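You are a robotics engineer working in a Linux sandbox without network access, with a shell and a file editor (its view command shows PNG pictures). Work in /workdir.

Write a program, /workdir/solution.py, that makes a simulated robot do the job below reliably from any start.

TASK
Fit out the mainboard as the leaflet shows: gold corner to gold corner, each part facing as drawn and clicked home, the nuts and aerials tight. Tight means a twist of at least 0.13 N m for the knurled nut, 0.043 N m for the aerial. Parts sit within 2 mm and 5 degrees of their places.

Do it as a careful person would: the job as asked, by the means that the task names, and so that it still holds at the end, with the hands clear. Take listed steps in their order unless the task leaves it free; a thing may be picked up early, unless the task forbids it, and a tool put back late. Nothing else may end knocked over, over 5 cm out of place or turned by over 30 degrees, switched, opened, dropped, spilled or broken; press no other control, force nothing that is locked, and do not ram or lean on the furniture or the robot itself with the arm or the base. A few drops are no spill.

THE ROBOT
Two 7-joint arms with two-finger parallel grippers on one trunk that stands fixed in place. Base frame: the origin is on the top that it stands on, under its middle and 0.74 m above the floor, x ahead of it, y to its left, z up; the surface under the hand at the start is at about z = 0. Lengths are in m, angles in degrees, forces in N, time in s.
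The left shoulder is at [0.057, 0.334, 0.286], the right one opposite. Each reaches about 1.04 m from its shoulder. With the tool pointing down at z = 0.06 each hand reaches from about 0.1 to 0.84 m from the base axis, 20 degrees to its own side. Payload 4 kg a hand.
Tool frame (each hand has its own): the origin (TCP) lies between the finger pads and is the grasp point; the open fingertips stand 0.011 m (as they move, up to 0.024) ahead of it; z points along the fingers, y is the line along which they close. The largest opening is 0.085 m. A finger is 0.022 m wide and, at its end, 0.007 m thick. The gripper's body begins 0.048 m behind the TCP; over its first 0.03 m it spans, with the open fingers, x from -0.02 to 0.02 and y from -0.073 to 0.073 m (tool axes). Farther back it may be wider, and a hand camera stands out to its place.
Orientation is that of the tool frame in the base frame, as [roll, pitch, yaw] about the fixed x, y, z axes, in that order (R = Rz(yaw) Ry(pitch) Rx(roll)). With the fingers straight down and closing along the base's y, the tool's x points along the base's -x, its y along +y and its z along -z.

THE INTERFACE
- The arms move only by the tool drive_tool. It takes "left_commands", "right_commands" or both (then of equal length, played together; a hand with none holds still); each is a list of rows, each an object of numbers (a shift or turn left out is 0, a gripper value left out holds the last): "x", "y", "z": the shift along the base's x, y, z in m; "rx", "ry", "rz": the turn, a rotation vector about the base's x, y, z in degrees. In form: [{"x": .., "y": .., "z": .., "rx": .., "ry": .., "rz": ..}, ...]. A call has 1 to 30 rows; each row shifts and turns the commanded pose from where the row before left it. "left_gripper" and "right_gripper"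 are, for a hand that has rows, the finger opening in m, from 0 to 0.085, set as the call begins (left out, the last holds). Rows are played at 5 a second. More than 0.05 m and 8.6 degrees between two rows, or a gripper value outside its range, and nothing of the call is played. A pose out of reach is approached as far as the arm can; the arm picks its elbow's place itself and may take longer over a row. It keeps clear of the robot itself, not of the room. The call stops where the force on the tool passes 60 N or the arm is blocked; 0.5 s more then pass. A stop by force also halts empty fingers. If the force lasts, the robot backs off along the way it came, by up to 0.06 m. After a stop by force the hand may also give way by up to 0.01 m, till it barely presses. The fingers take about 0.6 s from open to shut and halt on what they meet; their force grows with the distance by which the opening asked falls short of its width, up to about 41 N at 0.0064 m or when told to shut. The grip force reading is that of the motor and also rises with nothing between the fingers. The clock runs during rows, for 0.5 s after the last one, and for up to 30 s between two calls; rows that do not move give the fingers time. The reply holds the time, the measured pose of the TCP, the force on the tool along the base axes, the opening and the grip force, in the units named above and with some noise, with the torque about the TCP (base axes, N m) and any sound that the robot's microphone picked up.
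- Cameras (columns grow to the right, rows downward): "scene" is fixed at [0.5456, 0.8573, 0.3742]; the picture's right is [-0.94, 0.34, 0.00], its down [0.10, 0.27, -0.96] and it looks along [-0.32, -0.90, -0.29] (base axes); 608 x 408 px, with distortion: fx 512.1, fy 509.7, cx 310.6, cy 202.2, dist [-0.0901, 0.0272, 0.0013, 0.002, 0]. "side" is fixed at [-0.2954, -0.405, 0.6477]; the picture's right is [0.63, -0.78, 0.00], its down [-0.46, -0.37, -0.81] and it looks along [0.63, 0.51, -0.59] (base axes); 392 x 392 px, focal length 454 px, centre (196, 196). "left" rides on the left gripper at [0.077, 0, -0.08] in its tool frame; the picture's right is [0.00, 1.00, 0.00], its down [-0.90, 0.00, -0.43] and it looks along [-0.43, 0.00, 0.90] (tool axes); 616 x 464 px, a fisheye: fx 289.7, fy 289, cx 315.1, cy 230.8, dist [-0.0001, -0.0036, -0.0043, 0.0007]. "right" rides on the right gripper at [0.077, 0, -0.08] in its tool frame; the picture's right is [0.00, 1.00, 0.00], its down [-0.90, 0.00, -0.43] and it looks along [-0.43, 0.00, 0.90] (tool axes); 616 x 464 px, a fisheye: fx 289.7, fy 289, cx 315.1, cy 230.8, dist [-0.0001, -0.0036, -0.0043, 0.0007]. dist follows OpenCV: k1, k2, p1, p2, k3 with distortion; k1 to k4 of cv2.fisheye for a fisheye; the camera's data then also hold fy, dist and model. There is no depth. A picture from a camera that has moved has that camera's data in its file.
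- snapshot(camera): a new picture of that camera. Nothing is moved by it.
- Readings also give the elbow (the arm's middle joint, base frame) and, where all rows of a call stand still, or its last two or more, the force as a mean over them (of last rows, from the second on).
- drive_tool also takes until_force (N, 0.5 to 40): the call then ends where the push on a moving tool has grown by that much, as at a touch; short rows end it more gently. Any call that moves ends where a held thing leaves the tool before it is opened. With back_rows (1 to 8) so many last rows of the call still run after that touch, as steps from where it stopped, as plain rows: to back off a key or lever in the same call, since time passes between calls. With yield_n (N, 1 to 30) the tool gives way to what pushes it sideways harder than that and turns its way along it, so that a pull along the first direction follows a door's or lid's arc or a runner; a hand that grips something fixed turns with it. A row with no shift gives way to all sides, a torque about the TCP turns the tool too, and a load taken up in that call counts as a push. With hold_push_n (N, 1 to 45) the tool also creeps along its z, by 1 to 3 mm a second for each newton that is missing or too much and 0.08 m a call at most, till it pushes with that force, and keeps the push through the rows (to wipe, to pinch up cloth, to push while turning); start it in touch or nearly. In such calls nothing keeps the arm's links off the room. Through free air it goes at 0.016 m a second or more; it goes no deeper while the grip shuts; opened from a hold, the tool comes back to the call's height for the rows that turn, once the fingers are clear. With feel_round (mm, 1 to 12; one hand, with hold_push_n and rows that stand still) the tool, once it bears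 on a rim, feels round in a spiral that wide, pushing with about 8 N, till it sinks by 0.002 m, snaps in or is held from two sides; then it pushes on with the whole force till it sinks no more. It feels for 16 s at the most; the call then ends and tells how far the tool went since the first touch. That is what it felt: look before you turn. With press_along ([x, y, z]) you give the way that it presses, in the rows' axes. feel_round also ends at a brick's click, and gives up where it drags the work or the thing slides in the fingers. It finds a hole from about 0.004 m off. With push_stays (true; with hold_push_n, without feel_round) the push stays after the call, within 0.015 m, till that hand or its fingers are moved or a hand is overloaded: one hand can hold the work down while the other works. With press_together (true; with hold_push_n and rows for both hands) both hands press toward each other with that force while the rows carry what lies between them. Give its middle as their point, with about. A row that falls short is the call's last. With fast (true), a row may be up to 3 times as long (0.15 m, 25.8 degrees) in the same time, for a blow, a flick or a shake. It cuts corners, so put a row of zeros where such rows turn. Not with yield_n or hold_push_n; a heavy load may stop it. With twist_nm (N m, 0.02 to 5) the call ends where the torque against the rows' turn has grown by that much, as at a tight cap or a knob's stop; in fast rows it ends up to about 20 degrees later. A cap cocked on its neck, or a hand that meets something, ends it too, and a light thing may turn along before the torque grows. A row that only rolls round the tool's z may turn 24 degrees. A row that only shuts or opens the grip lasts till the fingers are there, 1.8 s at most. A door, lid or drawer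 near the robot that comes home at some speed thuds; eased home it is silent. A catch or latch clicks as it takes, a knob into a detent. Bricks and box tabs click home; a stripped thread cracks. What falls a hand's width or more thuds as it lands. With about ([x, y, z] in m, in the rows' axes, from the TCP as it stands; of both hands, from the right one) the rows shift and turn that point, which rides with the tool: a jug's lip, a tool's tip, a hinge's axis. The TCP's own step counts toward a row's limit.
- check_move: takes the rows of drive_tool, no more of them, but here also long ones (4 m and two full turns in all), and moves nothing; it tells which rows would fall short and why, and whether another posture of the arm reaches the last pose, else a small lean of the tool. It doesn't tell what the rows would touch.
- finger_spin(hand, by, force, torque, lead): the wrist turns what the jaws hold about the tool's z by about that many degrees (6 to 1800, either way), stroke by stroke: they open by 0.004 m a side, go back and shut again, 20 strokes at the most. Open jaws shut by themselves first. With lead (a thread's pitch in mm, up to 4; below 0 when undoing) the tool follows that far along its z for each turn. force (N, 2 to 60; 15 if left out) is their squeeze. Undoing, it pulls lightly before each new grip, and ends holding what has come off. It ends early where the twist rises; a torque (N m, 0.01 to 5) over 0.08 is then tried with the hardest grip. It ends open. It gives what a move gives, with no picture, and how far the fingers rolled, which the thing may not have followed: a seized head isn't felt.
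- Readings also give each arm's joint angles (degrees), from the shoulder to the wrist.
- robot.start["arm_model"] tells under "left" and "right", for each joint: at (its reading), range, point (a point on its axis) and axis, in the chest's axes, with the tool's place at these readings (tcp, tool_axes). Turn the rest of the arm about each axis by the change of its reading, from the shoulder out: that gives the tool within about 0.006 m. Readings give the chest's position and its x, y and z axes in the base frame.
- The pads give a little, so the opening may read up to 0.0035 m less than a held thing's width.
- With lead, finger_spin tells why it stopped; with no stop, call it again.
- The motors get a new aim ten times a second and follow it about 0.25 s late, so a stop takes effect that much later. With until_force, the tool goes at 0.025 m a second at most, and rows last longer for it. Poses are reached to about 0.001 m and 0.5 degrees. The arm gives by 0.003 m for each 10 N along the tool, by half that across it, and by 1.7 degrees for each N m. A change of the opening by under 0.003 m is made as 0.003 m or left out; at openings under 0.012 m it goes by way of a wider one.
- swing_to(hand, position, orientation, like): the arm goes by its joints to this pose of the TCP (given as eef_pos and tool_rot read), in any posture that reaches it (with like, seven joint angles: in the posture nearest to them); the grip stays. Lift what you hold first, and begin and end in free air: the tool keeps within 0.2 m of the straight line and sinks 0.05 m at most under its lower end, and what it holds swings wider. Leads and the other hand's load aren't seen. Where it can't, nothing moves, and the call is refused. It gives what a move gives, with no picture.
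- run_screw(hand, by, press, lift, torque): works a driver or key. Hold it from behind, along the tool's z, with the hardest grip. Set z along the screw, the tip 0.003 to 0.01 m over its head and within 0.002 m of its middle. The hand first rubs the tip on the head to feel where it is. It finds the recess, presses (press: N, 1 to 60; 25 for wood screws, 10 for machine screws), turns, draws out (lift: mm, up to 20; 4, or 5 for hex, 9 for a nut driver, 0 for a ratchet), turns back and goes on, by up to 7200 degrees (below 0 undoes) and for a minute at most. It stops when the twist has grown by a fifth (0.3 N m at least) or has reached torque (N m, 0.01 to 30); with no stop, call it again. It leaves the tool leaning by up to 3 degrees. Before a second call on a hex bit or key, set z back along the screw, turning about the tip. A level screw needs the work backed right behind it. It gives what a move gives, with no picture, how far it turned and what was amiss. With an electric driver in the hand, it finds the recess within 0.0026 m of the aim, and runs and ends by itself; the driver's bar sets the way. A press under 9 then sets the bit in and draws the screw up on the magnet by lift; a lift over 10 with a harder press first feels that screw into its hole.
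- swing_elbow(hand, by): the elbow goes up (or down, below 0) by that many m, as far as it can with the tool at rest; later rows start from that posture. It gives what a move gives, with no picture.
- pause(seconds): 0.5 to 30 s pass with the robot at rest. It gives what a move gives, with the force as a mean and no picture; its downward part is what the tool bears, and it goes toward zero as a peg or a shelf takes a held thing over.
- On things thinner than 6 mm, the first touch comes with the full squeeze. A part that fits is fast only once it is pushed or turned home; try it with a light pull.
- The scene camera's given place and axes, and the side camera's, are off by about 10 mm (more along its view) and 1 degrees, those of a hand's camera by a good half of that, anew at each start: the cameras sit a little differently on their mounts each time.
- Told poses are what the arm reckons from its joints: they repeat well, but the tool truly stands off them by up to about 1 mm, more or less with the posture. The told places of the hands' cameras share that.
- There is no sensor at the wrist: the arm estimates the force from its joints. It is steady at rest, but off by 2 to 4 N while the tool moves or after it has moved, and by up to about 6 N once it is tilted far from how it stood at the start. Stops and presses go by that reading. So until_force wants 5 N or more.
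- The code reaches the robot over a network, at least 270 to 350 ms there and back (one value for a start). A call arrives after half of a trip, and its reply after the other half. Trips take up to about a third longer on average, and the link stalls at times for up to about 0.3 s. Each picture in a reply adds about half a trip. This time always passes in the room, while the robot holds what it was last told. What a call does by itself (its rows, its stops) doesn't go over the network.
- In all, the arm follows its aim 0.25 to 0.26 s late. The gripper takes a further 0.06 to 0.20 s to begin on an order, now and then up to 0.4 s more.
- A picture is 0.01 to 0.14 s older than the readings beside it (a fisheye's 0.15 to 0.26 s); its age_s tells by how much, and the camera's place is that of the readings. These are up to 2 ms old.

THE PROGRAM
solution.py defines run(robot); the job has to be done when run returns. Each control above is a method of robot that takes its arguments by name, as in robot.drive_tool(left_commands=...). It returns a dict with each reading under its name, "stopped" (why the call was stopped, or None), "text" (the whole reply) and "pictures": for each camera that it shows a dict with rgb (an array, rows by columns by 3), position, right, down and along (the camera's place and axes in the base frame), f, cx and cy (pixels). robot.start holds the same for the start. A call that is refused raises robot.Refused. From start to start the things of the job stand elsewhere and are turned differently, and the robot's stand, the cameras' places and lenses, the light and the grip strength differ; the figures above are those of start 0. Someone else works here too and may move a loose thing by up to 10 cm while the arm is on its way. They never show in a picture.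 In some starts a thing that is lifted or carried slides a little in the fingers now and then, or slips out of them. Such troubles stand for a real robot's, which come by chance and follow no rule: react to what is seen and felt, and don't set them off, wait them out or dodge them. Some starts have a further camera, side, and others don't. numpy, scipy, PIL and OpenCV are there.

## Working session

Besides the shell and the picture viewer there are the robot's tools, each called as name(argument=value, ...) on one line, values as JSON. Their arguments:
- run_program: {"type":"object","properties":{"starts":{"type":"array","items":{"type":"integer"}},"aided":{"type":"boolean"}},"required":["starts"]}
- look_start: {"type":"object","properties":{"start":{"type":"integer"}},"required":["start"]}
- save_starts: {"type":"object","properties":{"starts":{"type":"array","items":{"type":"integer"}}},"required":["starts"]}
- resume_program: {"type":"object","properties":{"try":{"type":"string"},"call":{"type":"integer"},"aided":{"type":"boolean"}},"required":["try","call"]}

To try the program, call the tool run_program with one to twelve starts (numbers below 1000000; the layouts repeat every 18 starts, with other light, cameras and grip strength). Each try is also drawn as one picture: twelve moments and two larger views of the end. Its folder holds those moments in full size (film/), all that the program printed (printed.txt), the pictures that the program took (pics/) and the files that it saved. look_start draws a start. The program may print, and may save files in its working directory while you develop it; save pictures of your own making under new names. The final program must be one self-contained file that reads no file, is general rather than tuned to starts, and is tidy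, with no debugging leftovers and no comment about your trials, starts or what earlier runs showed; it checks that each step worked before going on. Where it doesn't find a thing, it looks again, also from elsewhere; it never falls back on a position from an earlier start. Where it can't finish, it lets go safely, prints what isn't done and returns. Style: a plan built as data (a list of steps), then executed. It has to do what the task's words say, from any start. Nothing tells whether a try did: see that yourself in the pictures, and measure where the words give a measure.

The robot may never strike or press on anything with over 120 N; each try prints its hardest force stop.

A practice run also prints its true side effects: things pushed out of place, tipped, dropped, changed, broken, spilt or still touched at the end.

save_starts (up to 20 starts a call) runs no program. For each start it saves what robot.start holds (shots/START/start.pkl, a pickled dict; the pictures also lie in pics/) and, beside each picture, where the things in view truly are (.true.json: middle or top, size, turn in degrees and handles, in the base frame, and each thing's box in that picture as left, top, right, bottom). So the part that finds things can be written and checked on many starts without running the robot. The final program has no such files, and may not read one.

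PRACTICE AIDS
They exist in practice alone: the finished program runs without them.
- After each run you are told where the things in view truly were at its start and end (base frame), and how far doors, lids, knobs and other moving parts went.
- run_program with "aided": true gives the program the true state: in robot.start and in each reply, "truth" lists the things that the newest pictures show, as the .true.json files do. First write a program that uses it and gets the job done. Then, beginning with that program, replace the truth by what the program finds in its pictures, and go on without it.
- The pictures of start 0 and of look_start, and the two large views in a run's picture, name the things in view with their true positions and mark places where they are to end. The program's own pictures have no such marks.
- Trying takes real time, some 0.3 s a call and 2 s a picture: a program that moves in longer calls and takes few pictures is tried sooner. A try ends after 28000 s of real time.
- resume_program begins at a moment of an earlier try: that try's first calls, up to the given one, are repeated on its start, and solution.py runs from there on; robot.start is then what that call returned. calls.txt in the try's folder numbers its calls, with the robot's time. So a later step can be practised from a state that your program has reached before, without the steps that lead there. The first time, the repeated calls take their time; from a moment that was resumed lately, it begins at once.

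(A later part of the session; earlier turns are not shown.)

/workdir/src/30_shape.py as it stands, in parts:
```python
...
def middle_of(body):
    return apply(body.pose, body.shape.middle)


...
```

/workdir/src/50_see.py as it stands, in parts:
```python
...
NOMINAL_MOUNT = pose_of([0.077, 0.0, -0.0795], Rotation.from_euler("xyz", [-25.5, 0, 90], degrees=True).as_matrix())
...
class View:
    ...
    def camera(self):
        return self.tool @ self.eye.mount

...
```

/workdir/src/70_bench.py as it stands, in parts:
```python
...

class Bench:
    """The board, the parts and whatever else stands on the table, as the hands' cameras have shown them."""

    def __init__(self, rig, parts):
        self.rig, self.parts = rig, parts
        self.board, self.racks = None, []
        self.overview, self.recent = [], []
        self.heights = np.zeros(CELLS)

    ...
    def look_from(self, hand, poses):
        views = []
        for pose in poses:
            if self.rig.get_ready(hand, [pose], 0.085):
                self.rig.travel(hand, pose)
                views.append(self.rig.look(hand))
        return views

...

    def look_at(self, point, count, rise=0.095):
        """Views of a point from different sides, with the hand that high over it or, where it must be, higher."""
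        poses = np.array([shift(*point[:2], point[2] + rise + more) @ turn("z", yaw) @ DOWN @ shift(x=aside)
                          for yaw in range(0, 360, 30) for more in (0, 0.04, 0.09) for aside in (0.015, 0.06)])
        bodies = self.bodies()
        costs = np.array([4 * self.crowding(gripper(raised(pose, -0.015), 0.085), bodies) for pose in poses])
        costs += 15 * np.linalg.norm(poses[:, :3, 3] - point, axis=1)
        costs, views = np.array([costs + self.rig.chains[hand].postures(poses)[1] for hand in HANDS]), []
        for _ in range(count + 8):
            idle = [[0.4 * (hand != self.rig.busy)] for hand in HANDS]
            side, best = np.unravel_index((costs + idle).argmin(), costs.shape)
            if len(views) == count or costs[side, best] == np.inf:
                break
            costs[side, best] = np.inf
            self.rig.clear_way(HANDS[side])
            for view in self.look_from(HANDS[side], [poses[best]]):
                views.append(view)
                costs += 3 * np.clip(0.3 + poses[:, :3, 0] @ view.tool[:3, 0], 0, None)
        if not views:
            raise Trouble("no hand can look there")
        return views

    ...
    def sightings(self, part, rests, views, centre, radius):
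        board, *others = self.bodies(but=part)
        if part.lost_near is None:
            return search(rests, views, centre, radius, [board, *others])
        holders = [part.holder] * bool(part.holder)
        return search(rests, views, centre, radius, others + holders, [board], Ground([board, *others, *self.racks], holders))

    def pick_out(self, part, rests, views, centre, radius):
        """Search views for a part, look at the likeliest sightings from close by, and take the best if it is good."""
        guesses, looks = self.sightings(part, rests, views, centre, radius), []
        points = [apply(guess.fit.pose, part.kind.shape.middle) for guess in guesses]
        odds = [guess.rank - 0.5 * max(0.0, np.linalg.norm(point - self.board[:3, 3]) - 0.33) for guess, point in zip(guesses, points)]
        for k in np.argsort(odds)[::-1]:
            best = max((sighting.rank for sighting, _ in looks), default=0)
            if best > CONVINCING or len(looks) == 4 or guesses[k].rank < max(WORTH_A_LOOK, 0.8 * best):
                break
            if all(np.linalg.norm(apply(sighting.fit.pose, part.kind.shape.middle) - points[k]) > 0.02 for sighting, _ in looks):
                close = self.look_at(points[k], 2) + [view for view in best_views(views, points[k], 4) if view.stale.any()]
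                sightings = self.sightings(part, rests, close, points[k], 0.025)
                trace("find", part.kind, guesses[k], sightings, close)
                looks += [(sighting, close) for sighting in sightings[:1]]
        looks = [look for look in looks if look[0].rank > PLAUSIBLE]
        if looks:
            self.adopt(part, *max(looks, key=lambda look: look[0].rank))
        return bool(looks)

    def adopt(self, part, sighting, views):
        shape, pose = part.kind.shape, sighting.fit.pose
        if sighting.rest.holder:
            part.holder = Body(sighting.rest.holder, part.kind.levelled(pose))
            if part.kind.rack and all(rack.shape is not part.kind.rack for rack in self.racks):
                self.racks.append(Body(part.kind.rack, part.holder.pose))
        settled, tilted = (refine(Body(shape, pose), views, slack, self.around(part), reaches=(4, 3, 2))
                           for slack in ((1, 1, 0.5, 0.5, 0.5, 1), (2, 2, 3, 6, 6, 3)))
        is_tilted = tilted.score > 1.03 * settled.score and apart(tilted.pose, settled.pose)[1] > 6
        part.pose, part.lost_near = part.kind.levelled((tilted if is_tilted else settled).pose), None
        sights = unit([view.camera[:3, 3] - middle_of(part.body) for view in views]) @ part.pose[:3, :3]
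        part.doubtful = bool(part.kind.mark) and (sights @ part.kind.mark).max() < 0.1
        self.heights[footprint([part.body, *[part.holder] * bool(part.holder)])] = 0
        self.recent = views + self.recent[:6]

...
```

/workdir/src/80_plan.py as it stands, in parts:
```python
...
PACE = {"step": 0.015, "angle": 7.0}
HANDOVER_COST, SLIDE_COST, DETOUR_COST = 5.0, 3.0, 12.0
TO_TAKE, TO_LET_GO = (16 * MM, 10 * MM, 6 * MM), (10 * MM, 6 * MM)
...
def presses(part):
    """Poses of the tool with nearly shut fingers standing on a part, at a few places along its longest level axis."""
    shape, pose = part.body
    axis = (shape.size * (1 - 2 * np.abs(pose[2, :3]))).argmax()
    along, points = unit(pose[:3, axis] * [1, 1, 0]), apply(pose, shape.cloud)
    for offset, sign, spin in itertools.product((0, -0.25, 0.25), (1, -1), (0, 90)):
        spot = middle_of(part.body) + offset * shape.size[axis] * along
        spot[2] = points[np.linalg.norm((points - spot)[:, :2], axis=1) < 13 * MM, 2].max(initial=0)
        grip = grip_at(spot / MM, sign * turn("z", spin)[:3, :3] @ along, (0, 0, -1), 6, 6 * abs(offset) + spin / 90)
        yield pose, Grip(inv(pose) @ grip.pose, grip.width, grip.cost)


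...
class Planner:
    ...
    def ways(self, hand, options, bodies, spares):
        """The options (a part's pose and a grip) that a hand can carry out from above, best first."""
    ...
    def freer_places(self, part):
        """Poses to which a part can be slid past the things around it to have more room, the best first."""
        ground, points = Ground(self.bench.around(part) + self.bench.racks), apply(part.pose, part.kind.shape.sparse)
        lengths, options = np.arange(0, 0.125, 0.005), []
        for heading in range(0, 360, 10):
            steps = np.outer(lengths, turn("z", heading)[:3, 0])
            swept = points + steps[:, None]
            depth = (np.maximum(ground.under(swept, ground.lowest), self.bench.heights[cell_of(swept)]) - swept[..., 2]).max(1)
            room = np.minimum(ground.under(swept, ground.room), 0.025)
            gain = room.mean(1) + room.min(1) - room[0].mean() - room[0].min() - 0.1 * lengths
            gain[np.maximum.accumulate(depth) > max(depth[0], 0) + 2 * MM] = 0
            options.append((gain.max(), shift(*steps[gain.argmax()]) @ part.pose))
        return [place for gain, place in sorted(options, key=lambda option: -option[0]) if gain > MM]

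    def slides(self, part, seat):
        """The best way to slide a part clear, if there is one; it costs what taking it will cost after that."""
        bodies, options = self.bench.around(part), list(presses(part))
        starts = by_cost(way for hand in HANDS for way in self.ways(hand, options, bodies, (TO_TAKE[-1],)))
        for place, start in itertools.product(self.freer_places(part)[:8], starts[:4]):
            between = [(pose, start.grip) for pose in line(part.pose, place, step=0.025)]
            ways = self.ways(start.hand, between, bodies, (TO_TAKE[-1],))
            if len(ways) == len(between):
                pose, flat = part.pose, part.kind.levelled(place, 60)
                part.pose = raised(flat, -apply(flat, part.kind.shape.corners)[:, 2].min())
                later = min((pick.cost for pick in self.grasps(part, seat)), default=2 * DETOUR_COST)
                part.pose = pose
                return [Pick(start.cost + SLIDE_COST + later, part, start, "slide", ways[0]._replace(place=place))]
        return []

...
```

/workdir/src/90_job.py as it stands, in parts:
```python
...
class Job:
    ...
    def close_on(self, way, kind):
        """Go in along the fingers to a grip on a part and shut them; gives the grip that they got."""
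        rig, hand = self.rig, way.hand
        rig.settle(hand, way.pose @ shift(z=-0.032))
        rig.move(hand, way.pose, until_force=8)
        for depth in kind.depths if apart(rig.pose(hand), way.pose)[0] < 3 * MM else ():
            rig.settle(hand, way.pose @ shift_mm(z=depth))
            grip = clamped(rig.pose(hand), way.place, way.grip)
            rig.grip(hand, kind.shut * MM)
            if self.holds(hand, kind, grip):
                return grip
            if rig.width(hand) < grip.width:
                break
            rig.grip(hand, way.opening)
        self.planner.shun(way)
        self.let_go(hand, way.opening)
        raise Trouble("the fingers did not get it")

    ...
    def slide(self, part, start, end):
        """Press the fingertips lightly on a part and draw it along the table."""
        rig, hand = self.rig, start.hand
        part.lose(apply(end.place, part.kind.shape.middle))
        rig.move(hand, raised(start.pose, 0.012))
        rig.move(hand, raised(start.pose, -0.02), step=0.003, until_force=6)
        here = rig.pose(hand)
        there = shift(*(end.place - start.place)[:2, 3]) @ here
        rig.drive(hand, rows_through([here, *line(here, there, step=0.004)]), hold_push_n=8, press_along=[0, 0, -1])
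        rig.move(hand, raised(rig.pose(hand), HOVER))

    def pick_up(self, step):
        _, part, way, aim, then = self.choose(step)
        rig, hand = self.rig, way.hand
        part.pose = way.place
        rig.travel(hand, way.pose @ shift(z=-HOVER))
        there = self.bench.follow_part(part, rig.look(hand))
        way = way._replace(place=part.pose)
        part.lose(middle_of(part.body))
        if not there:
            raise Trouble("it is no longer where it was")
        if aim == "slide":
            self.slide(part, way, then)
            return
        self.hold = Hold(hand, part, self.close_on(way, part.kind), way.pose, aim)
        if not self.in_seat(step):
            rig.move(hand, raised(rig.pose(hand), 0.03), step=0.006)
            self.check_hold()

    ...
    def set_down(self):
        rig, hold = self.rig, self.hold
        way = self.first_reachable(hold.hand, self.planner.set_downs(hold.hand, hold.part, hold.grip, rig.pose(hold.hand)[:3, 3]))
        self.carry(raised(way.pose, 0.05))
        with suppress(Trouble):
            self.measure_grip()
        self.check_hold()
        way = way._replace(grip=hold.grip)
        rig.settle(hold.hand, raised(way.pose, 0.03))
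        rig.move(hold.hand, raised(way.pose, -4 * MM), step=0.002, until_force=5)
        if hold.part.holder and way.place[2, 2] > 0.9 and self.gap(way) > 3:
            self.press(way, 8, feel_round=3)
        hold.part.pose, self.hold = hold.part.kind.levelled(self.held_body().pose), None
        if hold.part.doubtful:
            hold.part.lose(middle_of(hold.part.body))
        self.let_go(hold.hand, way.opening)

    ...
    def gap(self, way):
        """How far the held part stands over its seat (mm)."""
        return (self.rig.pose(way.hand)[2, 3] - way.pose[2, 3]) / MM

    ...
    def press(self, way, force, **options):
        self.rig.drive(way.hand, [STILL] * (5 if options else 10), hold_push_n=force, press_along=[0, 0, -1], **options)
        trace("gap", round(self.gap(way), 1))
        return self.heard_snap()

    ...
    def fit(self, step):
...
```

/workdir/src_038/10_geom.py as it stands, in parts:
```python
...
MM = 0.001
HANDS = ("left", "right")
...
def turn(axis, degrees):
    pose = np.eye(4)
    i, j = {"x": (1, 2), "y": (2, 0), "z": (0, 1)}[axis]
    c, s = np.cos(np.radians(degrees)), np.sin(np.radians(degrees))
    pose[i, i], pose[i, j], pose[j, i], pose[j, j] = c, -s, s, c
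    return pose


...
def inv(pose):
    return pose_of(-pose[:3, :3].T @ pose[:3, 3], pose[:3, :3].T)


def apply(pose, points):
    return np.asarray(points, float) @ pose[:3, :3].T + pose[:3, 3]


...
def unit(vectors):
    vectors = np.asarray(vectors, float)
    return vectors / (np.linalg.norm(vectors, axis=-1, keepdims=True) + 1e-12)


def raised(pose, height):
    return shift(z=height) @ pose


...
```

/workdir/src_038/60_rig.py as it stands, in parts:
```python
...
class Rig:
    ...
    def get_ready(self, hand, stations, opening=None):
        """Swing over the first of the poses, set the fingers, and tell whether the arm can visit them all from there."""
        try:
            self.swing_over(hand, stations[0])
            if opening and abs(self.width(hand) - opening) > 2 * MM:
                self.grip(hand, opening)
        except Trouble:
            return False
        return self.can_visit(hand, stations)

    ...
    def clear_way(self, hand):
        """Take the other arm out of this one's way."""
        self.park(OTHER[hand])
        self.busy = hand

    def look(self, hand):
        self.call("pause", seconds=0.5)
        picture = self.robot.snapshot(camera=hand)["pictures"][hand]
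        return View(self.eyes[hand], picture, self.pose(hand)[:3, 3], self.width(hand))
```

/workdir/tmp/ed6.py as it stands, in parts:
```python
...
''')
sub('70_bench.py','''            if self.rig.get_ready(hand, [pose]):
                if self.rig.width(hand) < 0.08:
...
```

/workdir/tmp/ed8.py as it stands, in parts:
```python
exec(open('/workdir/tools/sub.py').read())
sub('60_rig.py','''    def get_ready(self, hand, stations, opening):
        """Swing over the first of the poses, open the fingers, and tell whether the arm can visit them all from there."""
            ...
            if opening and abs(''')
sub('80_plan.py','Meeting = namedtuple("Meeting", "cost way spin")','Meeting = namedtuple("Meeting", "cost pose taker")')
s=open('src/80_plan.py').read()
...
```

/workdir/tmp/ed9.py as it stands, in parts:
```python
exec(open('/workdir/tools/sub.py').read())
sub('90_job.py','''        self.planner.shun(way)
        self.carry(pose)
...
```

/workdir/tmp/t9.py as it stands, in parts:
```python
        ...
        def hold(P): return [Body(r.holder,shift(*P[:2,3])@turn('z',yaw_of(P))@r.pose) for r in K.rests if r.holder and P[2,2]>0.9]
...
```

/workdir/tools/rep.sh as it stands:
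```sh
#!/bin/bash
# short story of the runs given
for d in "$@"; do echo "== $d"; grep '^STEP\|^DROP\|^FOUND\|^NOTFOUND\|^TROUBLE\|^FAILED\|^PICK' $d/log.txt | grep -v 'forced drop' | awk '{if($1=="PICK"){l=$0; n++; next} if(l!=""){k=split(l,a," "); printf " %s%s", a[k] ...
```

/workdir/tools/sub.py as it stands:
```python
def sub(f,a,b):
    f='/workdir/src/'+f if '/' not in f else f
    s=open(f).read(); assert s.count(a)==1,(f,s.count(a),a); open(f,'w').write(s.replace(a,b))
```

run_program(starts=[99,100,102,105,108,109], aided=true)

```text
start 99: the program ran to its end; ended at 2418 s after 964 calls; force stops 0; side effects: none; picture: runs/042_start99/film.png
truly, at the start (base frame, m): mainboard test stand middle [0.26, 0.009, 0.021], turned 163.0 degrees; processor middle [0.468, -0.031, 0.021], turned -90.0 degrees; heat sink middle [0.057, -0.152, 0.019], turned -177.0 degrees; memory module middle [0.293, 0.224, 0.023], turned -90.0 degrees; memory module middle [0.293, 0.266, 0.023], turned -90.0 degrees; graphics card middle [0.462, 0.073, 0.04], turned -90.0 degrees; power module middle [0.386, 0.37, 0.005], turned -50.0 degrees; solid-state drive middle [0.273, 0.31, 0.056], turned -90.0 degrees; boot stick middle [0.359, 0.308, 0.027], turned -90.0 degrees; small fan middle [0.379, -0.183, 0.008], turned 172.0 degrees; knurled nut middle [0.308, -0.189, 0.01], turned -122.0 degrees; aerial middle [0.443, 0.27, 0.041], turned -90.0 degrees; knurled nut middle [0.482, -0.127, 0.01], turned -101.0 degrees; aerial middle [0.418, 0.314, 0.041], turned -90.0 degrees; display module middle [0.426, 0.48, 0.007], turned -90.0 degrees; small pump middle [0.363, 0.485, 0.018], turned -90.0 degrees
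truly, at the end (base frame, m): mainboard test stand middle [0.26, 0.009, 0.021], turned 163.0 degrees; processor middle [0.315, -0.024, 0.025], turned 163.0 degrees; heat sink middle [0.315, -0.025, 0.047], turned -17.0 degrees; memory module middle [0.256, -0.002, 0.037], turned 163.0 degrees; memory module middle [0.232, 0.005, 0.037], turned 163.0 degrees; graphics card middle [0.334, 0.069, 0.054], turned 163.0 degrees; power module middle [0.189, -0.006, 0.039], turned 164.0 degrees; solid-state drive middle [0.143, 0.003, 0.06], turned 163.0 degrees; boot stick middle [0.17, 0.094, 0.043], turned 163.0 degrees; small fan middle [0.315, -0.025, 0.067], turned -107.0 degrees; knurled nut middle [0.298, -0.08, 0.047], turned 23.0 degrees; aerial middle [0.372, -0.012, 0.069], turned -47.0 degrees; knurled nut middle [0.331, 0.031, 0.047], turned -18.0 degrees; aerial middle [0.351, -0.083, 0.069], turned 16.0 degrees; transformer middle [0.363, 0.587, 0.019], turned -90.0 degrees; air filter middle [0.298, 0.54, 0.01], turned -90.0 degrees
All parts are fitted.

start 100: the program ran to its end; ended at 4855 s after 2121 calls; force stops 1, the hardest at 65 N; side effects: none; picture: runs/042_start100/film.png
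truly, at the start (base frame, m): mainboard test stand middle [0.229, -0.055, 0.021], turned -112.0 degrees; processor middle [0.468, -0.131, 0.021], turned -90.0 degrees; heat sink middle [0.224, -0.288, 0.019], turned -120.0 degrees; memory module middle [0.293, 0.124, 0.023], turned -90.0 degrees; memory module middle [0.293, 0.166, 0.023], turned -90.0 degrees; graphics card middle [0.462, -0.027, 0.04], turned -90.0 degrees; power module middle [0.138, 0.202, 0.005], turned -13.0 degrees; solid-state drive middle [0.273, 0.21, 0.056], turned -90.0 degrees; boot stick middle [0.359, 0.208, 0.027], turned -90.0 degrees; small fan middle [0.443, -0.256, 0.008], turned 128.0 degrees; knurled nut middle [0.35, -0.351, 0.01], turned -139.0 degrees; aerial middle [0.443, 0.17, 0.041], turned -90.0 degrees; knurled nut middle [0.354, -0.264, 0.01], turned -163.0 degrees; aerial middle [0.418, 0.214, 0.041], turned -90.0 degrees; mainboard leaflet middle [0.614, -0.058, 0.133], turned -89.0 degrees; torn diaphragm middle [0.328, -0.408, 0.007], turned -90.0 degrees
truly, at the end (base frame, m): mainboard test stand middle [0.23, -0.054, 0.021], turned -111.0 degrees; processor middle [0.267, -0.002, 0.025], turned -110.0 degrees; heat sink middle [0.268, -0.002, 0.047], turned -111.0 degrees; memory module middle [0.241, -0.058, 0.037], turned -111.0 degrees; memory module middle [0.232, -0.081, 0.037], turned -111.0 degrees; graphics card middle [0.176, 0.024, 0.054], turned -111.0 degrees; power module middle [0.24, -0.125, 0.039], turned -111.0 degrees; solid-state drive middle [0.536, 0.319, 0.05], turned 0.0 degrees; boot stick middle [0.359, 0.208, 0.027], turned -90.0 degrees; small fan middle [0.268, -0.002, 0.067], turned 159.0 degrees; knurled nut middle [0.321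, -0.022, 0.047], turned 129.0 degrees; aerial middle [0.443, 0.17, 0.041], turned -90.0 degrees; knurled nut middle [0.213, 0.019, 0.047], turned -44.0 degrees; aerial middle [0.418, 0.214, 0.041], turned -90.0 degrees; transformer middle [0.363, 0.487, 0.019], turned -90.0 degrees; relay middle [0.298, 0.497, 0.01], turned -90.0 degrees
drive: it does not go home
drive: it is no longer where it was
drive: stopped in row 11 (left hand): the force on the tool passed its limit at 65 N (the readings are from after the stop)
drive: it does not go home
drive: it does not go home
drive: it is no longer where it was
drive: it is no longer where it was
Not done: drive, boot stick, aerial, aerial

start 102: the program ran to its end; ended at 3157 s after 1229 calls; force stops 0; side effects: none; picture: runs/042_start102/film.png
truly, at the start (base frame, m): mainboard test stand middle [0.274, -0.111, 0.021], turned -93.0 degrees; processor middle [0.418, -0.181, 0.021], turned -90.0 degrees; heat sink middle [0.294, -0.329, 0.019], turned -110.0 degrees; memory module middle [0.243, 0.074, 0.023], turned -90.0 degrees; memory module middle [0.243, 0.116, 0.023], turned -90.0 degrees; graphics card middle [0.412, -0.077, 0.04], turned -90.0 degrees; power module middle [0.216, 0.208, 0.005], turned -67.0 degrees; solid-state drive middle [0.223, 0.16, 0.056], turned -90.0 degrees; boot stick middle [0.309, 0.158, 0.027], turned -90.0 degrees; small fan middle [0.118, -0.044, 0.008], turned 42.0 degrees; knurled nut middle [0.04, -0.251, 0.01], turned 83.0 degrees; aerial middle [0.393, 0.12, 0.041], turned -90.0 degrees; knurled nut middle [0.088, -0.223, 0.01], turned 169.0 degrees; aerial middle [0.368, 0.164, 0.041], turned -90.0 degrees; mainboard leaflet middle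 [0.561, -0.107, 0.133], turned -90.0 degrees; torn diaphragm middle [0.278, -0.458, 0.007], turned -90.0 degrees
truly, at the end (base frame, m): mainboard test stand middle [0.274, -0.111, 0.021], turned -93.0 degrees; processor middle [0.293, -0.049, 0.025], turned -93.0 degrees; heat sink middle [0.292, -0.049, 0.047], turned -93.0 degrees; memory module middle [0.286, -0.112, 0.037], turned -93.0 degrees; memory module middle [0.285, -0.137, 0.037], turned -93.0 degrees; graphics card middle [0.198, -0.054, 0.054], turned -93.0 degrees; power module middle [0.306, -0.176, 0.039], turned -93.0 degrees; solid-state drive middle [0.308, -0.223, 0.06], turned -93.0 degrees; boot stick middle [0.213, -0.218, 0.043], turned -93.0 degrees; small fan middle [0.292, -0.049, 0.067], turned 87.0 degrees; knurled nut middle [0.235, -0.047, 0.047], turned -121.0 degrees; aerial middle [0.268, 0.003, 0.069], turned 119.0 degrees; knurled nut middle [0.351, -0.053, 0.047], turned 46.0 degrees; aerial middle [0.341, 0.0, 0.069], turned -93.0 degrees; valve plate middle [0.288, -0.545, 0.01], turned -90.0 degrees; upper case middle [0.393, 0.635, 0.026], turned -90.0 degrees
heat sink: it is no longer where it was
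knurled nut: the left hand is 38 mm and 30 degrees from where it should be
knurled nut: stopped in row 9 (left hand): the held thing left the tool
knurled nut: stopped in row 30 (right hand): the held thing left the tool
All parts are fitted.

start 105: the program ran to its end; ended at 2502 s after 986 calls; force stops 0; side effects: none; picture: runs/042_start105/film.png
truly, at the start (base frame, m): mainboard test stand middle [0.249, 0.038, 0.021], turned 5.0 degrees; processor middle [0.468, -0.031, 0.021], turned -90.0 degrees; heat sink middle [0.111, -0.166, 0.019], turned -55.0 degrees; memory module middle [0.293, 0.224, 0.023], turned -90.0 degrees; memory module middle [0.293, 0.266, 0.023], turned -90.0 degrees; graphics card middle [0.462, 0.073, 0.04], turned -90.0 degrees; power module middle [0.566, 0.32, 0.005], turned -96.0 degrees; solid-state drive middle [0.273, 0.31, 0.056], turned -90.0 degrees; boot stick middle [0.359, 0.308, 0.027], turned -90.0 degrees; small fan middle [0.453, -0.204, 0.008], turned 136.0 degrees; knurled nut middle [0.364, -0.105, 0.01], turned 58.0 degrees; aerial middle [0.443, 0.27, 0.041], turned -90.0 degrees; knurled nut middle [0.244, -0.112, 0.01], turned -159.0 degrees; aerial middle [0.418, 0.314, 0.041], turned -90.0 degrees; mainboard leaflet middle [0.615, 0.025, 0.133], turned -93.0 degrees; torn diaphragm middle [0.328, -0.308, 0.007], turned -90.0 degrees
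truly, at the end (base frame, m): mainboard test stand middle [0.248, 0.039, 0.021], turned 5.0 degrees; processor middle [0.185, 0.049, 0.025], turned 5.0 degrees; heat sink middle [0.185, 0.05, 0.047], turned -175.0 degrees; memory module middle [0.247, 0.05, 0.037], turned 5.0 degrees; memory module middle [0.272, 0.053, 0.037], turned 5.0 degrees; graphics card middle [0.202, -0.045, 0.054], turned 5.0 degrees; power module middle [0.308, 0.079, 0.039], turned 5.0 degrees; solid-state drive middle [0.354, 0.088, 0.06], turned 5.0 degrees; boot stick middle [0.363, -0.007, 0.043], turned 5.0 degrees; small fan middle [0.185, 0.05, 0.067], turned 5.0 degrees; knurled nut middle [0.19, -0.009, 0.047], turned 8.0 degrees; aerial middle [0.129, 0.09, 0.069], turned -156.0 degrees; knurled nut middle [0.18, 0.107, 0.047], turned -115.0 degrees; aerial middle [0.136, 0.017, 0.069], turned 66.0 degrees; transformer middle [0.363, 0.587, 0.019], turned -90.0 degrees; air filter middle [0.298, 0.54, 0.01], turned -90.0 degrees
All parts are fitted.

start 108: the program ran to its end; ended at 2509 s after 993 calls; force stops 0; side effects: none; picture: runs/042_start108/film.png
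truly, at the start (base frame, m): mainboard test stand middle [0.195, 0.044, 0.021], turned -91.0 degrees; processor middle [0.468, 0.019, 0.021], turned -90.0 degrees; heat sink middle [0.372, -0.003, 0.019], turned 158.0 degrees; memory module middle [0.293, 0.274, 0.023], turned -90.0 degrees; memory module middle [0.293, 0.316, 0.023], turned -90.0 degrees; graphics card middle [0.462, 0.123, 0.04], turned -90.0 degrees; power module middle [0.383, 0.178, 0.005], turned 85.0 degrees; solid-state drive middle [0.273, 0.36, 0.056], turned -90.0 degrees; boot stick middle [0.359, 0.358, 0.027], turned -90.0 degrees; small fan middle [0.459, -0.171, 0.008], turned 109.0 degrees; knurled nut middle [0.04, -0.084, 0.01], turned 131.0 degrees; aerial middle [0.443, 0.32, 0.041], turned -90.0 degrees; knurled nut middle [0.221, -0.162, 0.01], turned 42.0 degrees; aerial middle [0.418, 0.364, 0.041], turned -90.0 degrees; mainboard leaflet middle [0.614, 0.097, 0.133], turned -91.0 degrees; torn diaphragm middle [0.328, -0.258, 0.007], turned -90.0 degrees
truly, at the end (base frame, m): mainboard test stand middle [0.196, 0.046, 0.021], turned -91.0 degrees; processor middle [0.213, 0.108, 0.025], turned -91.0 degrees; heat sink middle [0.212, 0.108, 0.047], turned -91.0 degrees; memory module middle [0.208, 0.046, 0.037], turned -91.0 degrees; memory module middle [0.208, 0.021, 0.037], turned -91.0 degrees; graphics card middle [0.118, 0.101, 0.054], turned -91.0 degrees; power module middle [0.23, -0.017, 0.039], turned -91.0 degrees; solid-state drive middle [0.234, -0.064, 0.06], turned -90.0 degrees; boot stick middle [0.139, -0.063, 0.043], turned -90.0 degrees; small fan middle [0.212, 0.108, 0.067], turned -91.0 degrees; knurled nut middle [0.271, 0.107, 0.047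], turned -177.0 degrees; aerial middle [0.186, 0.161, 0.069], turned -174.0 degrees; knurled nut middle [0.155, 0.109, 0.047], turned 23.0 degrees; aerial middle [0.26, 0.16, 0.069], turned -146.0 degrees; air valve middle [0.298, 0.535, 0.018], turned -90.0 degrees; air filter middle [0.298, 0.59, 0.01], turned -90.0 degrees
power module: stopped in row 4 (left hand): the held thing left the tool
power module: stopped in row 12 (left hand): the held thing left the tool
All parts are fitted.

start 109: the program ran to its end; ended at 5952 s after 2431 calls; force stops 0; side effects: none; picture: runs/042_start109/film.png
truly, at the start (base frame, m): mainboard test stand middle [0.254, -0.07, 0.021], turned 19.0 degrees; processor middle [0.468, -0.131, 0.021], turned -90.0 degrees; heat sink middle [0.203, -0.264, 0.019], turned -93.0 degrees; memory module middle [0.293, 0.124, 0.023], turned -90.0 degrees; memory module middle [0.293, 0.166, 0.023], turned -90.0 degrees; graphics card middle [0.462, -0.027, 0.04], turned -90.0 degrees; power module middle [0.482, 0.242, 0.009], turned 90.0 degrees; solid-state drive middle [0.273, 0.21, 0.056], turned -90.0 degrees; boot stick middle [0.359, 0.208, 0.027], turned -90.0 degrees; small fan middle [0.465, -0.193, 0.008], turned -23.0 degrees; knurled nut middle [0.457, -0.303, 0.01], turned 119.0 degrees; aerial middle [0.443, 0.17, 0.041], turned -90.0 degrees; knurled nut middle [0.401, -0.308, 0.01], turned -97.0 degrees; aerial middle [0.418, 0.214, 0.041], turned -90.0 degrees; mainboard leaflet middle [0.622, -0.06, 0.133], turned -90.0 degrees; torn diaphragm middle [0.328, -0.408, 0.007], turned -90.0 degrees
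truly, at the end (base frame, m): mainboard test stand middle [0.253, -0.07, 0.021], turned 19.0 degrees; processor middle [0.189, -0.074, 0.025], turned 19.0 degrees; heat sink middle [0.19, -0.075, 0.047], turned -161.0 degrees; memory module middle [0.273, -0.05, 0.037], turned 19.0 degrees; memory module middle [0.25, -0.058, 0.037], turned 19.0 degrees; graphics card middle [0.228, -0.161, 0.054], turned 18.0 degrees; power module middle [0.302, -0.017, 0.039], turned 18.0 degrees; solid-state drive middle [0.345, 0.003, 0.06], turned 18.0 degrees; boot stick middle [0.375, -0.087, 0.043], turned 18.0 degrees; small fan middle [0.19, -0.075, 0.067], turned -71.0 degrees; knurled nut middle [0.208, -0.129, 0.047], turned 99.0 degrees; aerial middle [0.126, -0.048, 0.069], turned -103.0 degrees; knurled nut middle [0.171, -0.02, 0.047], turned 111.0 degrees; aerial middle [0.149, -0.118, 0.069], turned -77.0 degrees; transformer middle [0.363, 0.487, 0.019], turned -90.0 degrees; relay middle [0.298, 0.497, 0.01], turned -90.0 degrees
memory module: stopped in row 8 (left hand): the held thing left the tool
graphics card: stopped in row 6 (right hand): the held thing left the tool
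All parts are fitted.
```

```bash
cd /workdir; tools/rep.sh runs/042_start100 runs/042_start102 runs/042_start109 | cut -c1-700 | grep -v ': fit$\|: pass$'; awk '/^STEP.*drive/,0' runs/042_start100/log.txt | grep -v '^    \|^  look\|^AGAIN\|^BOARD' | cut -c1-220 | head -24
```

```text
== runs/042_start100

memory module: slide <[293 161 22] err [0.1 -3.2 -1.2] tilt 0/9> slide <[293 164 22] err [-0.5 -0 -0.6] tilt 10/9> slide <[293 161 22] err [0.1 -3.1 -1.4] tilt 0/9> slide <[293 164 22] err [-0.4 -0.4 -0.8] tilt 9/9> fit
drive: fit <[273 209 55] err [-0.4 -0.7 -1 ] tilt 0/0> fit <[272 210 55] err [-0.7 -0.2 -0.8] tilt 0/0> fit <[272 210 55] err [-0.6 0.4 -0.9] tilt 180/0> pass <[267 209 61] err [-0.2 -0.5 -2.7] tilt 15/164> fit <[273 210 55] err [-0.1 0.5 -1.3] tilt 0/180> fit <[273 210.7 54.4]> fit <[272 211 55] err [-0.7 0.8 -1.4] tilt 0/180> slide <[273 210 55] err [-0.1 0.3 -1.1] tilt 0/180> fit*2 !it does not go home slide !it is no longer where it was <[269 210 64] err [-0.7 0.3 -1.1] tilt 20/160> fit <[273 210 55] err [-0.2 0.3 -1.3] tilt 0/180> slide !stopped in row 11 (left hand): the <[273 211 55] err [0.4 0.7 -1.1] tilt 0/180> slide <[273 210 55] err [0.3 0.1 -1.1] tilt 0/180> slide <[273 210 55] 
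== runs/042_start102

heat sink: fit !it is no longer where it was <[372 -304 19] err [0.1 -0.3 0.1] tilt 0/0> fit
knurled nut: pass !the left hand is 38 mm and 30 degr <[88 -224 9] err [-0.5 -0.8 -0.7] tilt 90/90> move !stopped in row 9 (left hand): the  <[471 160 8] err [-0.1 -0.5 -1.6] tilt 90/90> pass !stopped in row 30 (right hand): th <[259 -165 30] err [0.2 -0.4 -0.1] tilt 100/100> pass
memory module: slide <[242 110 21] err [0 -3.9 -1.9] tilt 0/9> slide <[243 113 21] err [-0.4 -0.8 -1.6] tilt 8/9> fit
== runs/042_start109

memory module: fit !stopped in row 8 (left hand): the  <[293 73 5] err [-1.1 -0.1 -1.6] tilt 71/72> slide <[292 167 21] err [-0.1 1.5 -1.6] tilt 0/9> slide <[292 164 22] err [-0.1 -0.2 -1.4] tilt 8/8> slide <[292 161 22] err [0 -3.4 -1.5] tilt 0/9> fit
memory module: slide <[186 54 2] err [-1.1 0.6 -1.6] tilt 90/90> pass
graphics card: fit !stopped in row 6 (right hand): the <[462 -27 39] err [-0.4 0.1 -0.9] tilt 0/0> fit
drive: fit <[273 209 55] err [1.1 -1.2 -0.9] tilt 0/0> fit <[272 210 55] err [0.4 -0.2 -0.7] tilt 180/0> pass <[267 208 59] err [-2.4 -1.6 -4.6] tilt 11/163> fit <[277 208 62] err [-0.7 -1.5 -2.2] tilt 16/163> fit <[281 208 62] err [2.1 -2 -1.6] tilt 13/164> fit <[279 209 62] err [0.2 -0.6 -1.7] tilt 165/164> pass <[279 208 63] err [-0.1 -2.1 -1 ] tilt 16/16> fit <[272 210 55] err [-0.6 -0.4 -1 ] tilt 0/0> fit <[273 209 55] err [0.5 -1 -0.8] tilt 180/0> pass <[273 210 53] err [0.6 -0.5 -2.7] tilt 0/180> fit <[273 210 54] err [0.5 0.1 -2.3] tilt 0/180> fit <[274 210 53] err [0.5 -0.1 -2.9] tilt 180/180> pass <[273 209 55] err [-0.3 -1.3 -0.5] tilt 180/0> pass <[272 155 24] err [-0.6 -0.1 -0.6
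STEP Step(kind='drive', seat=(110, 40, 10), action='click', amount=30)
PICK drive 2.9 1.4 left 23 [0.27 0.21 0.1 ] [ 0.  0. -1.] fit
FIT hover drive v114 s0.49 o0.45 c0.53 at [273. 210.  56.] err [0.2 0.4 0.1] yaw 0 tilt 0/0
CARRY 4 [0] [13.88]
FIT held 0.42 [0.42 0.35 0.36 0.36 0.35 0.31 0.28] d[-0.26 -0.23  0.39 -0.11 -0.18 -0.19] drive v115 s0.42 o0.35 c0.51 at [273. 210. 106.] err [ 0.1  0.1 -0.5] yaw 0 tilt 1/0
GAP -0.7
FIND drive v[120, 121, 116, 117, 118] guess 0.63 close 0.58 o0.47 c0.66 at [273. 209.  55.] err [ 0.  -0.7 -1. ] yaw 0 tilt 1/0
FOUND drive 8s at [273. 209.  55.] err [-0.4 -0.7 -1. ] yaw 0 tilt 0/0
PICK drive 3.8 2.3 left 23 [0.27 0.21 0.1 ] [-0. -0. -1.] fit
FIT hover drive v122 s0.77 o0.67 c0.90 at [274. 210.  55.] err [ 0.6 -0.3 -0.9] yaw 0 tilt 0/0
CARRY 4 [0] [13.93]
FIT held 0.58 [0.58 0.52 0.53 0.49 0.47 0.43 0.39] d[-0.18 -0.19 -0.28 -0.29 -0.35 -0.1 ] drive v123 s0.58 o0.42 c0.79 at [274. 210. 107.] err [ 0.8  0.2 -1. ] yaw 0 tilt 1/0
FIND drive v[128, 129, 124, 125, 126] guess 0.64 close 0.59 o0.47 c0.67 at [273. 210.  55.] err [-0.3 -0.2 -0.8] yaw 0 tilt 1/0
FOUND drive 8s at [272. 210.  55.] err [-0.7 -0.2 -0.8] yaw 0 tilt 0/0
PICK drive 4.7 2.2 left 23 [0.28 0.21 0.1 ] [-0.24 -0.   -0.97] fit
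FIT hover drive v130 s0.43 o0.36 c0.51 at [272. 211.  55.] err [-0.9  0.9 -0.7] yaw 0 tilt 0/0
CARRY 4 [0] [14.11]
FIT held 0.36 [0.36 0.33 0.31 0.3  0.27 0.24 0.24] d[-0.26 -0.26 -0.41 -0.09 -0.25 -0.16] drive v131 s0.36 o0.30 c0.44 at [273. 210. 106.] err [-0.6 -0.  -0.6] yaw -0 tilt 0/0
GAP -0.8
FIND drive v[136, 137, 132, 133, 134] guess 0.63 close 0.58 o0.50 c0.63 at [273. 210.  55.] err [-0.1  0.3 -0.8] yaw 0 tilt 180/0
FOUND drive 7s at [272. 210.  55.] err [-0.6  0.4 -0.9] yaw 0 tilt 180/0
PICK drive 10.9 1.6 left 85 [0.27 0.21 0.09] [-0.    0.5  -0.87] pass
FIT hover drive v138 s0.76 o0.61 c0.95 at [273. 211.  55.] err [ 0.1  1.5 -0.5] yaw 0 tilt 180/0
MEETING 4.2 [ 0.38 -0.13  0.07] [ 0.02  0.94 -0.34] [ 0.02 -0.94 -0.34]
```

```bash
cd /workdir; awk '/^STEP.*drive/,0' runs/042_start100/log.txt | grep -v '^    \|^  look\|^AGAIN\|^BOARD' | cut -c1-220 | sed -n 25,33p | sed 's/\[0\.[0-9 .]*\] d/d/'; echo; grep -B16 -m1 'TROUBLE the left hand is' runs/042_start102/log.txt | cut -c1-260; echo;  grep -B6 -m1 'TROUBLE stopped in row 11' runs/042_start100/log.txt | cut -c1-260
```

```text
CARRY 28 [0] [12.75 12.86 14.32 16.51 14.07  9.81  8.22]
FIT held 0.67 d[-0.09 -0.25  0.11 -0.2   0.04  0.18] drive v140 s0.76 o0.63 c0.91 at [ 393. -175.   73.] err [-0.8 -0.9 -0.9] yaw -0 tilt 86/94
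FIT taker drive v139 s0.67 o0.54 c0.84 at [ 394. -174.   74.] err [-0.2 -0.5 -0.5] yaw -1 tilt 86/94
CARRY 44 [0] [ 7.9   9.26 12.61 16.13 18.66 18.71 19.14 18.31 14.8  14.33 14.36]
FIT held 0.40 d[ 0.02 -0.07  0.27  0.    0.18 -0.1 ] drive v141 s0.40 o0.30 c0.53 at [273. 209. 106.] err [-1.4  0.  -0.1] yaw -0 tilt 0/180
GAP 14.7
FIND drive v[148, 149, 144, 145, 146] guess 0.54 close 0.49 o0.31 c0.72 at [267. 209.  61.] err [ 0.1 -1.2 -3. ] yaw -1 tilt 15/164
FOUND drive 7s at [267. 209.  61.] err [-0.2 -0.5 -2.7] yaw -0 tilt 15/164
PICK drive 3.9 2.1 right 23 [0.26 0.21 0.11] [ 0.26 -0.04 -0.97] fit

    1202 drive r n3  p[218.7 -47.8 172.9] q[ 26  18 -43 119  16  49 102] Fz1.3 w85.1 
  look 65 right
    1206 drive r n5  p[219.3 -47.9 329.7] q[ 17   5 -46  99   4  78 116] Fz0.2 w85.1 
    1218 swing r n0  p[242.6 -60.3 329.5] q[  71    2   16  100   -1   78 -115] Fz0.0 w85.1 
    1221 drive r n5  p[241.9 -61.  173.9] q[  68   13   14  120   -4   48 -111] Fz0.7 w85.1 
  look 66 right
FIT home [ 0.29  0.12 -0.05 -0.11  0.17  0.01] knurled nut v64 s0.50 o0.40 c0.62 at [235. -48.  47.] err [-0.3 -0.9  0.1] yaw 118 tilt 0/0
STEP Step(kind='knurled nut', seat=(-62, 74, 33), action='screw', amount=0.18)
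PICK knurled nut 14.9 6.5 left 19 [ 0.08 -0.21  0.03] [-0.1  -0.49 -0.87] pass
    1232 drive r n5  p[241.7 -60.6 330.1] q[  68    2   13  100    0   78 -115] Fz0.0 w85.1 
    1239 swing r n0  p[ 300.  -559.7  360.4] q[-6  2 40 95 -1 84  6] Fz0.5 w85.1 
    1247 swing l n0  p[  78.9 -209.9  329.5] q[139  34  91  97 -61  70 -26] Fz1.0 w22.8 
    1248 drive l n1 {'left_gripper': 0.019000000000000003} p[  79.2 -209.8  329.7] q[138  34  91  97 -61  70 -26] Fz0.9 w18.6 
    1252 drive l n8  p[  83.8 -185.7   73.1] q[ 113   42   46  123 -103   38   22] Fz1.1 w18.6 
  look 67 left
FIT hover knurled nut v67 s0.50 o0.33 c0.76 at [  88. -224.   10.] err [-0.5 -0.9 -0.4] yaw -91 tilt 90/90
TROUBLE the left hand is 38 mm and 30 degrees from where it should be

    3832 drive l n1 {'left_gripper': 0.012} p[272.4 210.3 209.9] q[ -2   0 -30 127   0  53 -28] Fz-2.7 w11.5 
    3834 drive l n3  p[273.5 210.  179. ] q[ -1   4 -31 130   3  46 -32] Fz-1.3 w11.5 
  look 210 left
FIT hover drive v210 s0.48 o0.42 c0.54 at [273. 210.  55.] err [ 0.5  0.4 -1.3] yaw -0 tilt 0/180
    3837 drive l n3  p[273.1 210.7 140.8] q[  8   9 -23 135   6  37 -35] Fz-0.6 w11.5 
    3840 drive l n12 {'until_force': 6} p[273.2 210.5 108.5] q[ 11  15 -21 138  11  29 -41] Fz-1.4 w11.5 
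TROUBLE stopped in row 11 (left hand): the force on the tool passed its limit at 65 N (the readings are from after the stop)
```

```bash
cd /workdir; python3 - <<'E'
exec(open('/workdir/tools/sub.py').read())
sub('80_plan.py','''with nearly shut fingers standing''','''with the shut fingers standing''')
sub('80_plan.py','''    for offset, sign, spin in itertools.product((0, -0.25, 0.25), (1, -1), (0, 90)):''','''    for offset, spin in itertools.product((0, -0.25, 0.25), range(0, 360, 45)):''')
sub('80_plan.py','''sign * turn("z", spin)[:3, :3] @ along, (0, 0, -1), 6, 6 * abs(offset) + spin / 90)''','''turn("z", spin)[:3, :3] @ along, (0, 0, -1), 0, 6 * abs(offset))''')
sub('80_plan.py','''< 13 * MM, 2]''','''< 10 * MM, 2]''')
sub('80_plan.py','''self.ways(hand, options, bodies, (TO_TAKE[-1],)))''','''self.ways(hand, options, bodies, (0,)))''')
sub('80_plan.py','''self.ways(start.hand, between, bodies, (TO_TAKE[-1],))''','''self.ways(start.hand, between, bodies, (0,))''')
sub('80_plan.py','''np.maximum.accumulate(depth) > max(depth[0], 0) + 2 * MM]''','''np.maximum.accumulate(depth) > np.clip(depth[0], 0, 3 * MM) + 2 * MM]''')
sub('80_plan.py','''= 5.0, 3.0, 12.0''','''= 5.0, 5.0, 12.0''')
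sub('60_rig.py','''            if opening and abs(''','''            if opening is not None and abs(''')
sub('90_job.py','''raised(start.pose, -0.02), step''','''raised(start.pose, -0.015), step''')
sub('90_job.py','''        rig, hand = self.rig, way.hand
        part.pose = way.place
        rig.travel''','''        rig, hand, spin = self.rig, way.hand, inv(part.pose) @ way.place
        rig.travel''')
sub('90_job.py','''way._replace(place=part.pose)''','''way._replace(place=part.pose @ spin)''')
sub('90_job.py','''        if hold.part.holder and way.place[2, 2] > 0.9 and self.gap(way) > 3:
            self.press(way, 8, feel_round=3)
''','''        for reach in (3, 6) if hold.part.holder and way.place[2, 2] > 0.9 else ():
            if self.gap(way) > 3:
                self.press(way, 8, feel_round=reach)
''')
sub('70_bench.py','''    def look_at(self, point, count, rise=0.095):
        """Views of a point from different sides, with the hand that high over it or, where it must be, higher."""''','''    def look_at(self, point, count, rise=0.095, side=(0, 0, 0)):
        """Views of a point from different sides, that side first, with the hand that high over it or, where it must be, higher."""''')
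sub('70_bench.py','''        costs += 15 * np.linalg.norm(poses[:, :3, 3] - point, axis=1)
''','''        costs += 15 * np.linalg.norm(poses[:, :3, 3] - point, axis=1) - 80 * (poses @ NOMINAL_MOUNT)[:, :3, 3] @ side
''')
sub('70_bench.py','''            side, best = np.unravel_index((costs + idle).argmin(), costs.shape)
            if len(views) == count or costs[side, best] == np.inf:
                break
            costs[side, best] = np.inf
            self.rig.clear_way(HANDS[side])
            for view in self.look_from(HANDS[side], [poses[best]]):''','''            arm, best = np.unravel_index((costs + idle).argmin(), costs.shape)
            if len(views) == count or costs[arm, best] == np.inf:
                break
            costs[arm, best] = np.inf
            self.rig.clear_way(HANDS[arm])
            for view in self.look_from(HANDS[arm], [poses[best]]):''')
sub('70_bench.py','''        if looks:
            self.adopt(part, *max(looks, key=lambda look: look[0].rank))
        return bool(looks)
''','''        if not looks:
            return False
        sighting, close = max(looks, key=lambda look: look[0].rank)
        if hides_mark(part.kind, sighting, close) and sighting.fit.pose[2, :3] @ part.kind.mark > -0.3:
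            point = apply(sighting.fit.pose, part.kind.shape.middle)
            close = self.look_at(point, 1, side=sighting.fit.pose[:3, :3] @ part.kind.mark) + close
            sighting = (self.sightings(part, rests, close, point, 0.025) or [sighting])[0]
        self.adopt(part, sighting, close)
        return True
''')
sub('70_bench.py','''        sights = unit([view.camera[:3, 3] - middle_of(part.body) for view in views]) @ part.pose[:3, :3]
        part.doubtful = bool(part.kind.mark) and (sights @ part.kind.mark).max() < 0.1
''','''        part.doubtful = hides_mark(part.kind, sighting, views)
''')
sub('70_bench.py','''class Bench:''','''def hides_mark(kind, sighting, views):
    """Whether a sighting out of its rack leaves in doubt which way round a part is."""
    if not kind.mark or sighting.rest.holder:
        return False
    pose = sighting.fit.pose
    sights = unit([view.camera[:3, 3] - apply(pose, kind.shape.middle) for view in views])
    return (sights @ pose[:3, :3] @ kind.mark).max() < 0.25


class Bench:''')
E
grep -n 'chosen = best_views' src/55_find.py; grep -n 'FIND drive' runs/042_start109/log.txt | cut -c1-170 | head -30
```

```text
155:        chosen = best_views(views, apply(pose, shape.middle), 4)
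163:FIND drive v[36, 37] guess 0.58 close 0.59 o0.55 c0.64 at [272. 210.  56.] err [-0.7 -0.1 -0.4] yaw -0 tilt 0/0
1021:FIND drive v[138, 139, 134, 136] guess 0.50 close 0.47 o0.46 c0.62 at [274. 208.  55.] err [ 1.7 -1.6 -0.7] yaw -1 tilt 3/0
1083:FIND drive v[146, 147, 142, 144] guess 0.50 close 0.47 o0.44 c0.60 at [272. 210.  55.] err [ 0.3 -0.  -0.9] yaw -0 tilt 180/0
1163:FIND drive v[156, 157, 152, 154] guess 0.45 close 0.40 o0.20 c0.57 at [268. 211.  55.] err [-1.2  1.4 -9.5] yaw 5 tilt 178/163
1172:FIND drive v[158, 159, 152, 154] guess 0.37 close 0.41 o0.28 c0.70 at [267. 208.  59.] err [-1.8 -1.6 -4.8] yaw -1 tilt 11/163
1246:FIND drive v[168, 169, 164, 166] guess 0.48 close 0.42 o0.37 c0.65 at [278. 209.  62.] err [-0.5 -1.5 -2.4] yaw -1 tilt 164/163
1255:FIND drive v[170, 171, 164, 166, 167] guess 0.40 close 0.48 o0.36 c0.72 at [277. 208.  62.] err [-0.6 -1.6 -2.1] yaw -0 tilt 16/163
1315:FIND drive v[178, 179, 174] guess 0.56 close 0.48 o0.40 c0.69 at [281. 208.  62.] err [ 2.  -2.  -1.7] yaw -1 tilt 13/164
1379:FIND drive v[186, 187, 182, 184] guess 0.49 close 0.45 o0.41 c0.64 at [279. 209.  62.] err [ 0.2 -0.6 -1.7] yaw -1 tilt 165/164
1468:FIND drive v[196, 197, 192] guess 0.54 close 0.55 o0.43 c0.69 at [279. 208.  63.] err [-0.  -2.4 -0.9] yaw 0 tilt 16/16
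1540:FIND drive v[206, 207, 202, 204] guess 0.50 close 0.45 o0.43 c0.62 at [272. 210.  55.] err [-0.6 -0.4 -1. ] yaw -1 tilt 1/0
1604:FIND drive v[214, 215, 210, 212] guess 0.48 close 0.45 o0.46 c0.61 at [273. 209.  55.] err [ 0.5 -1.5 -0.7] yaw 0 tilt 178/0
1694:FIND drive v[224, 225, 220, 222] guess 0.48 close 0.41 o0.39 c0.62 at [272. 210.  53.] err [ 0.5 -0.2 -2.7] yaw -1 tilt 1/180
1753:FIND drive v[232, 233, 228, 230] guess 0.52 close 0.42 o0.31 c0.64 at [273. 210.  54.] err [ 0.6  0.  -2.2] yaw -1 tilt 1/180
1820:FIND drive v[242, 243, 238, 239, 240] guess 0.56 close 0.46 o0.39 c0.59 at [273. 210.  53.] err [ 0.4 -0.1 -3.1] yaw -0 tilt 180/180
1901:FIND drive v[252, 253, 248, 249, 250] guess 0.58 close 0.51 o0.44 c0.64 at [273. 209.  55.] err [ 0.2 -1.4 -0.6] yaw 1 tilt 177/0
1992:FIND drive v[262, 263, 258, 259, 260, 261] guess 0.66 close 0.63 o0.55 c0.83 at [272. 155.  24.] err [-0.7 -0.1 -0.6] yaw 1 tilt 86/87
2093:FIND drive v[275, 276, 272, 273, 274] guess 0.50 close 0.48 o0.44 c0.57 at [272. 207.  56.] err [-0.6  0.2 -0.3] yaw -0 tilt 4/4
```

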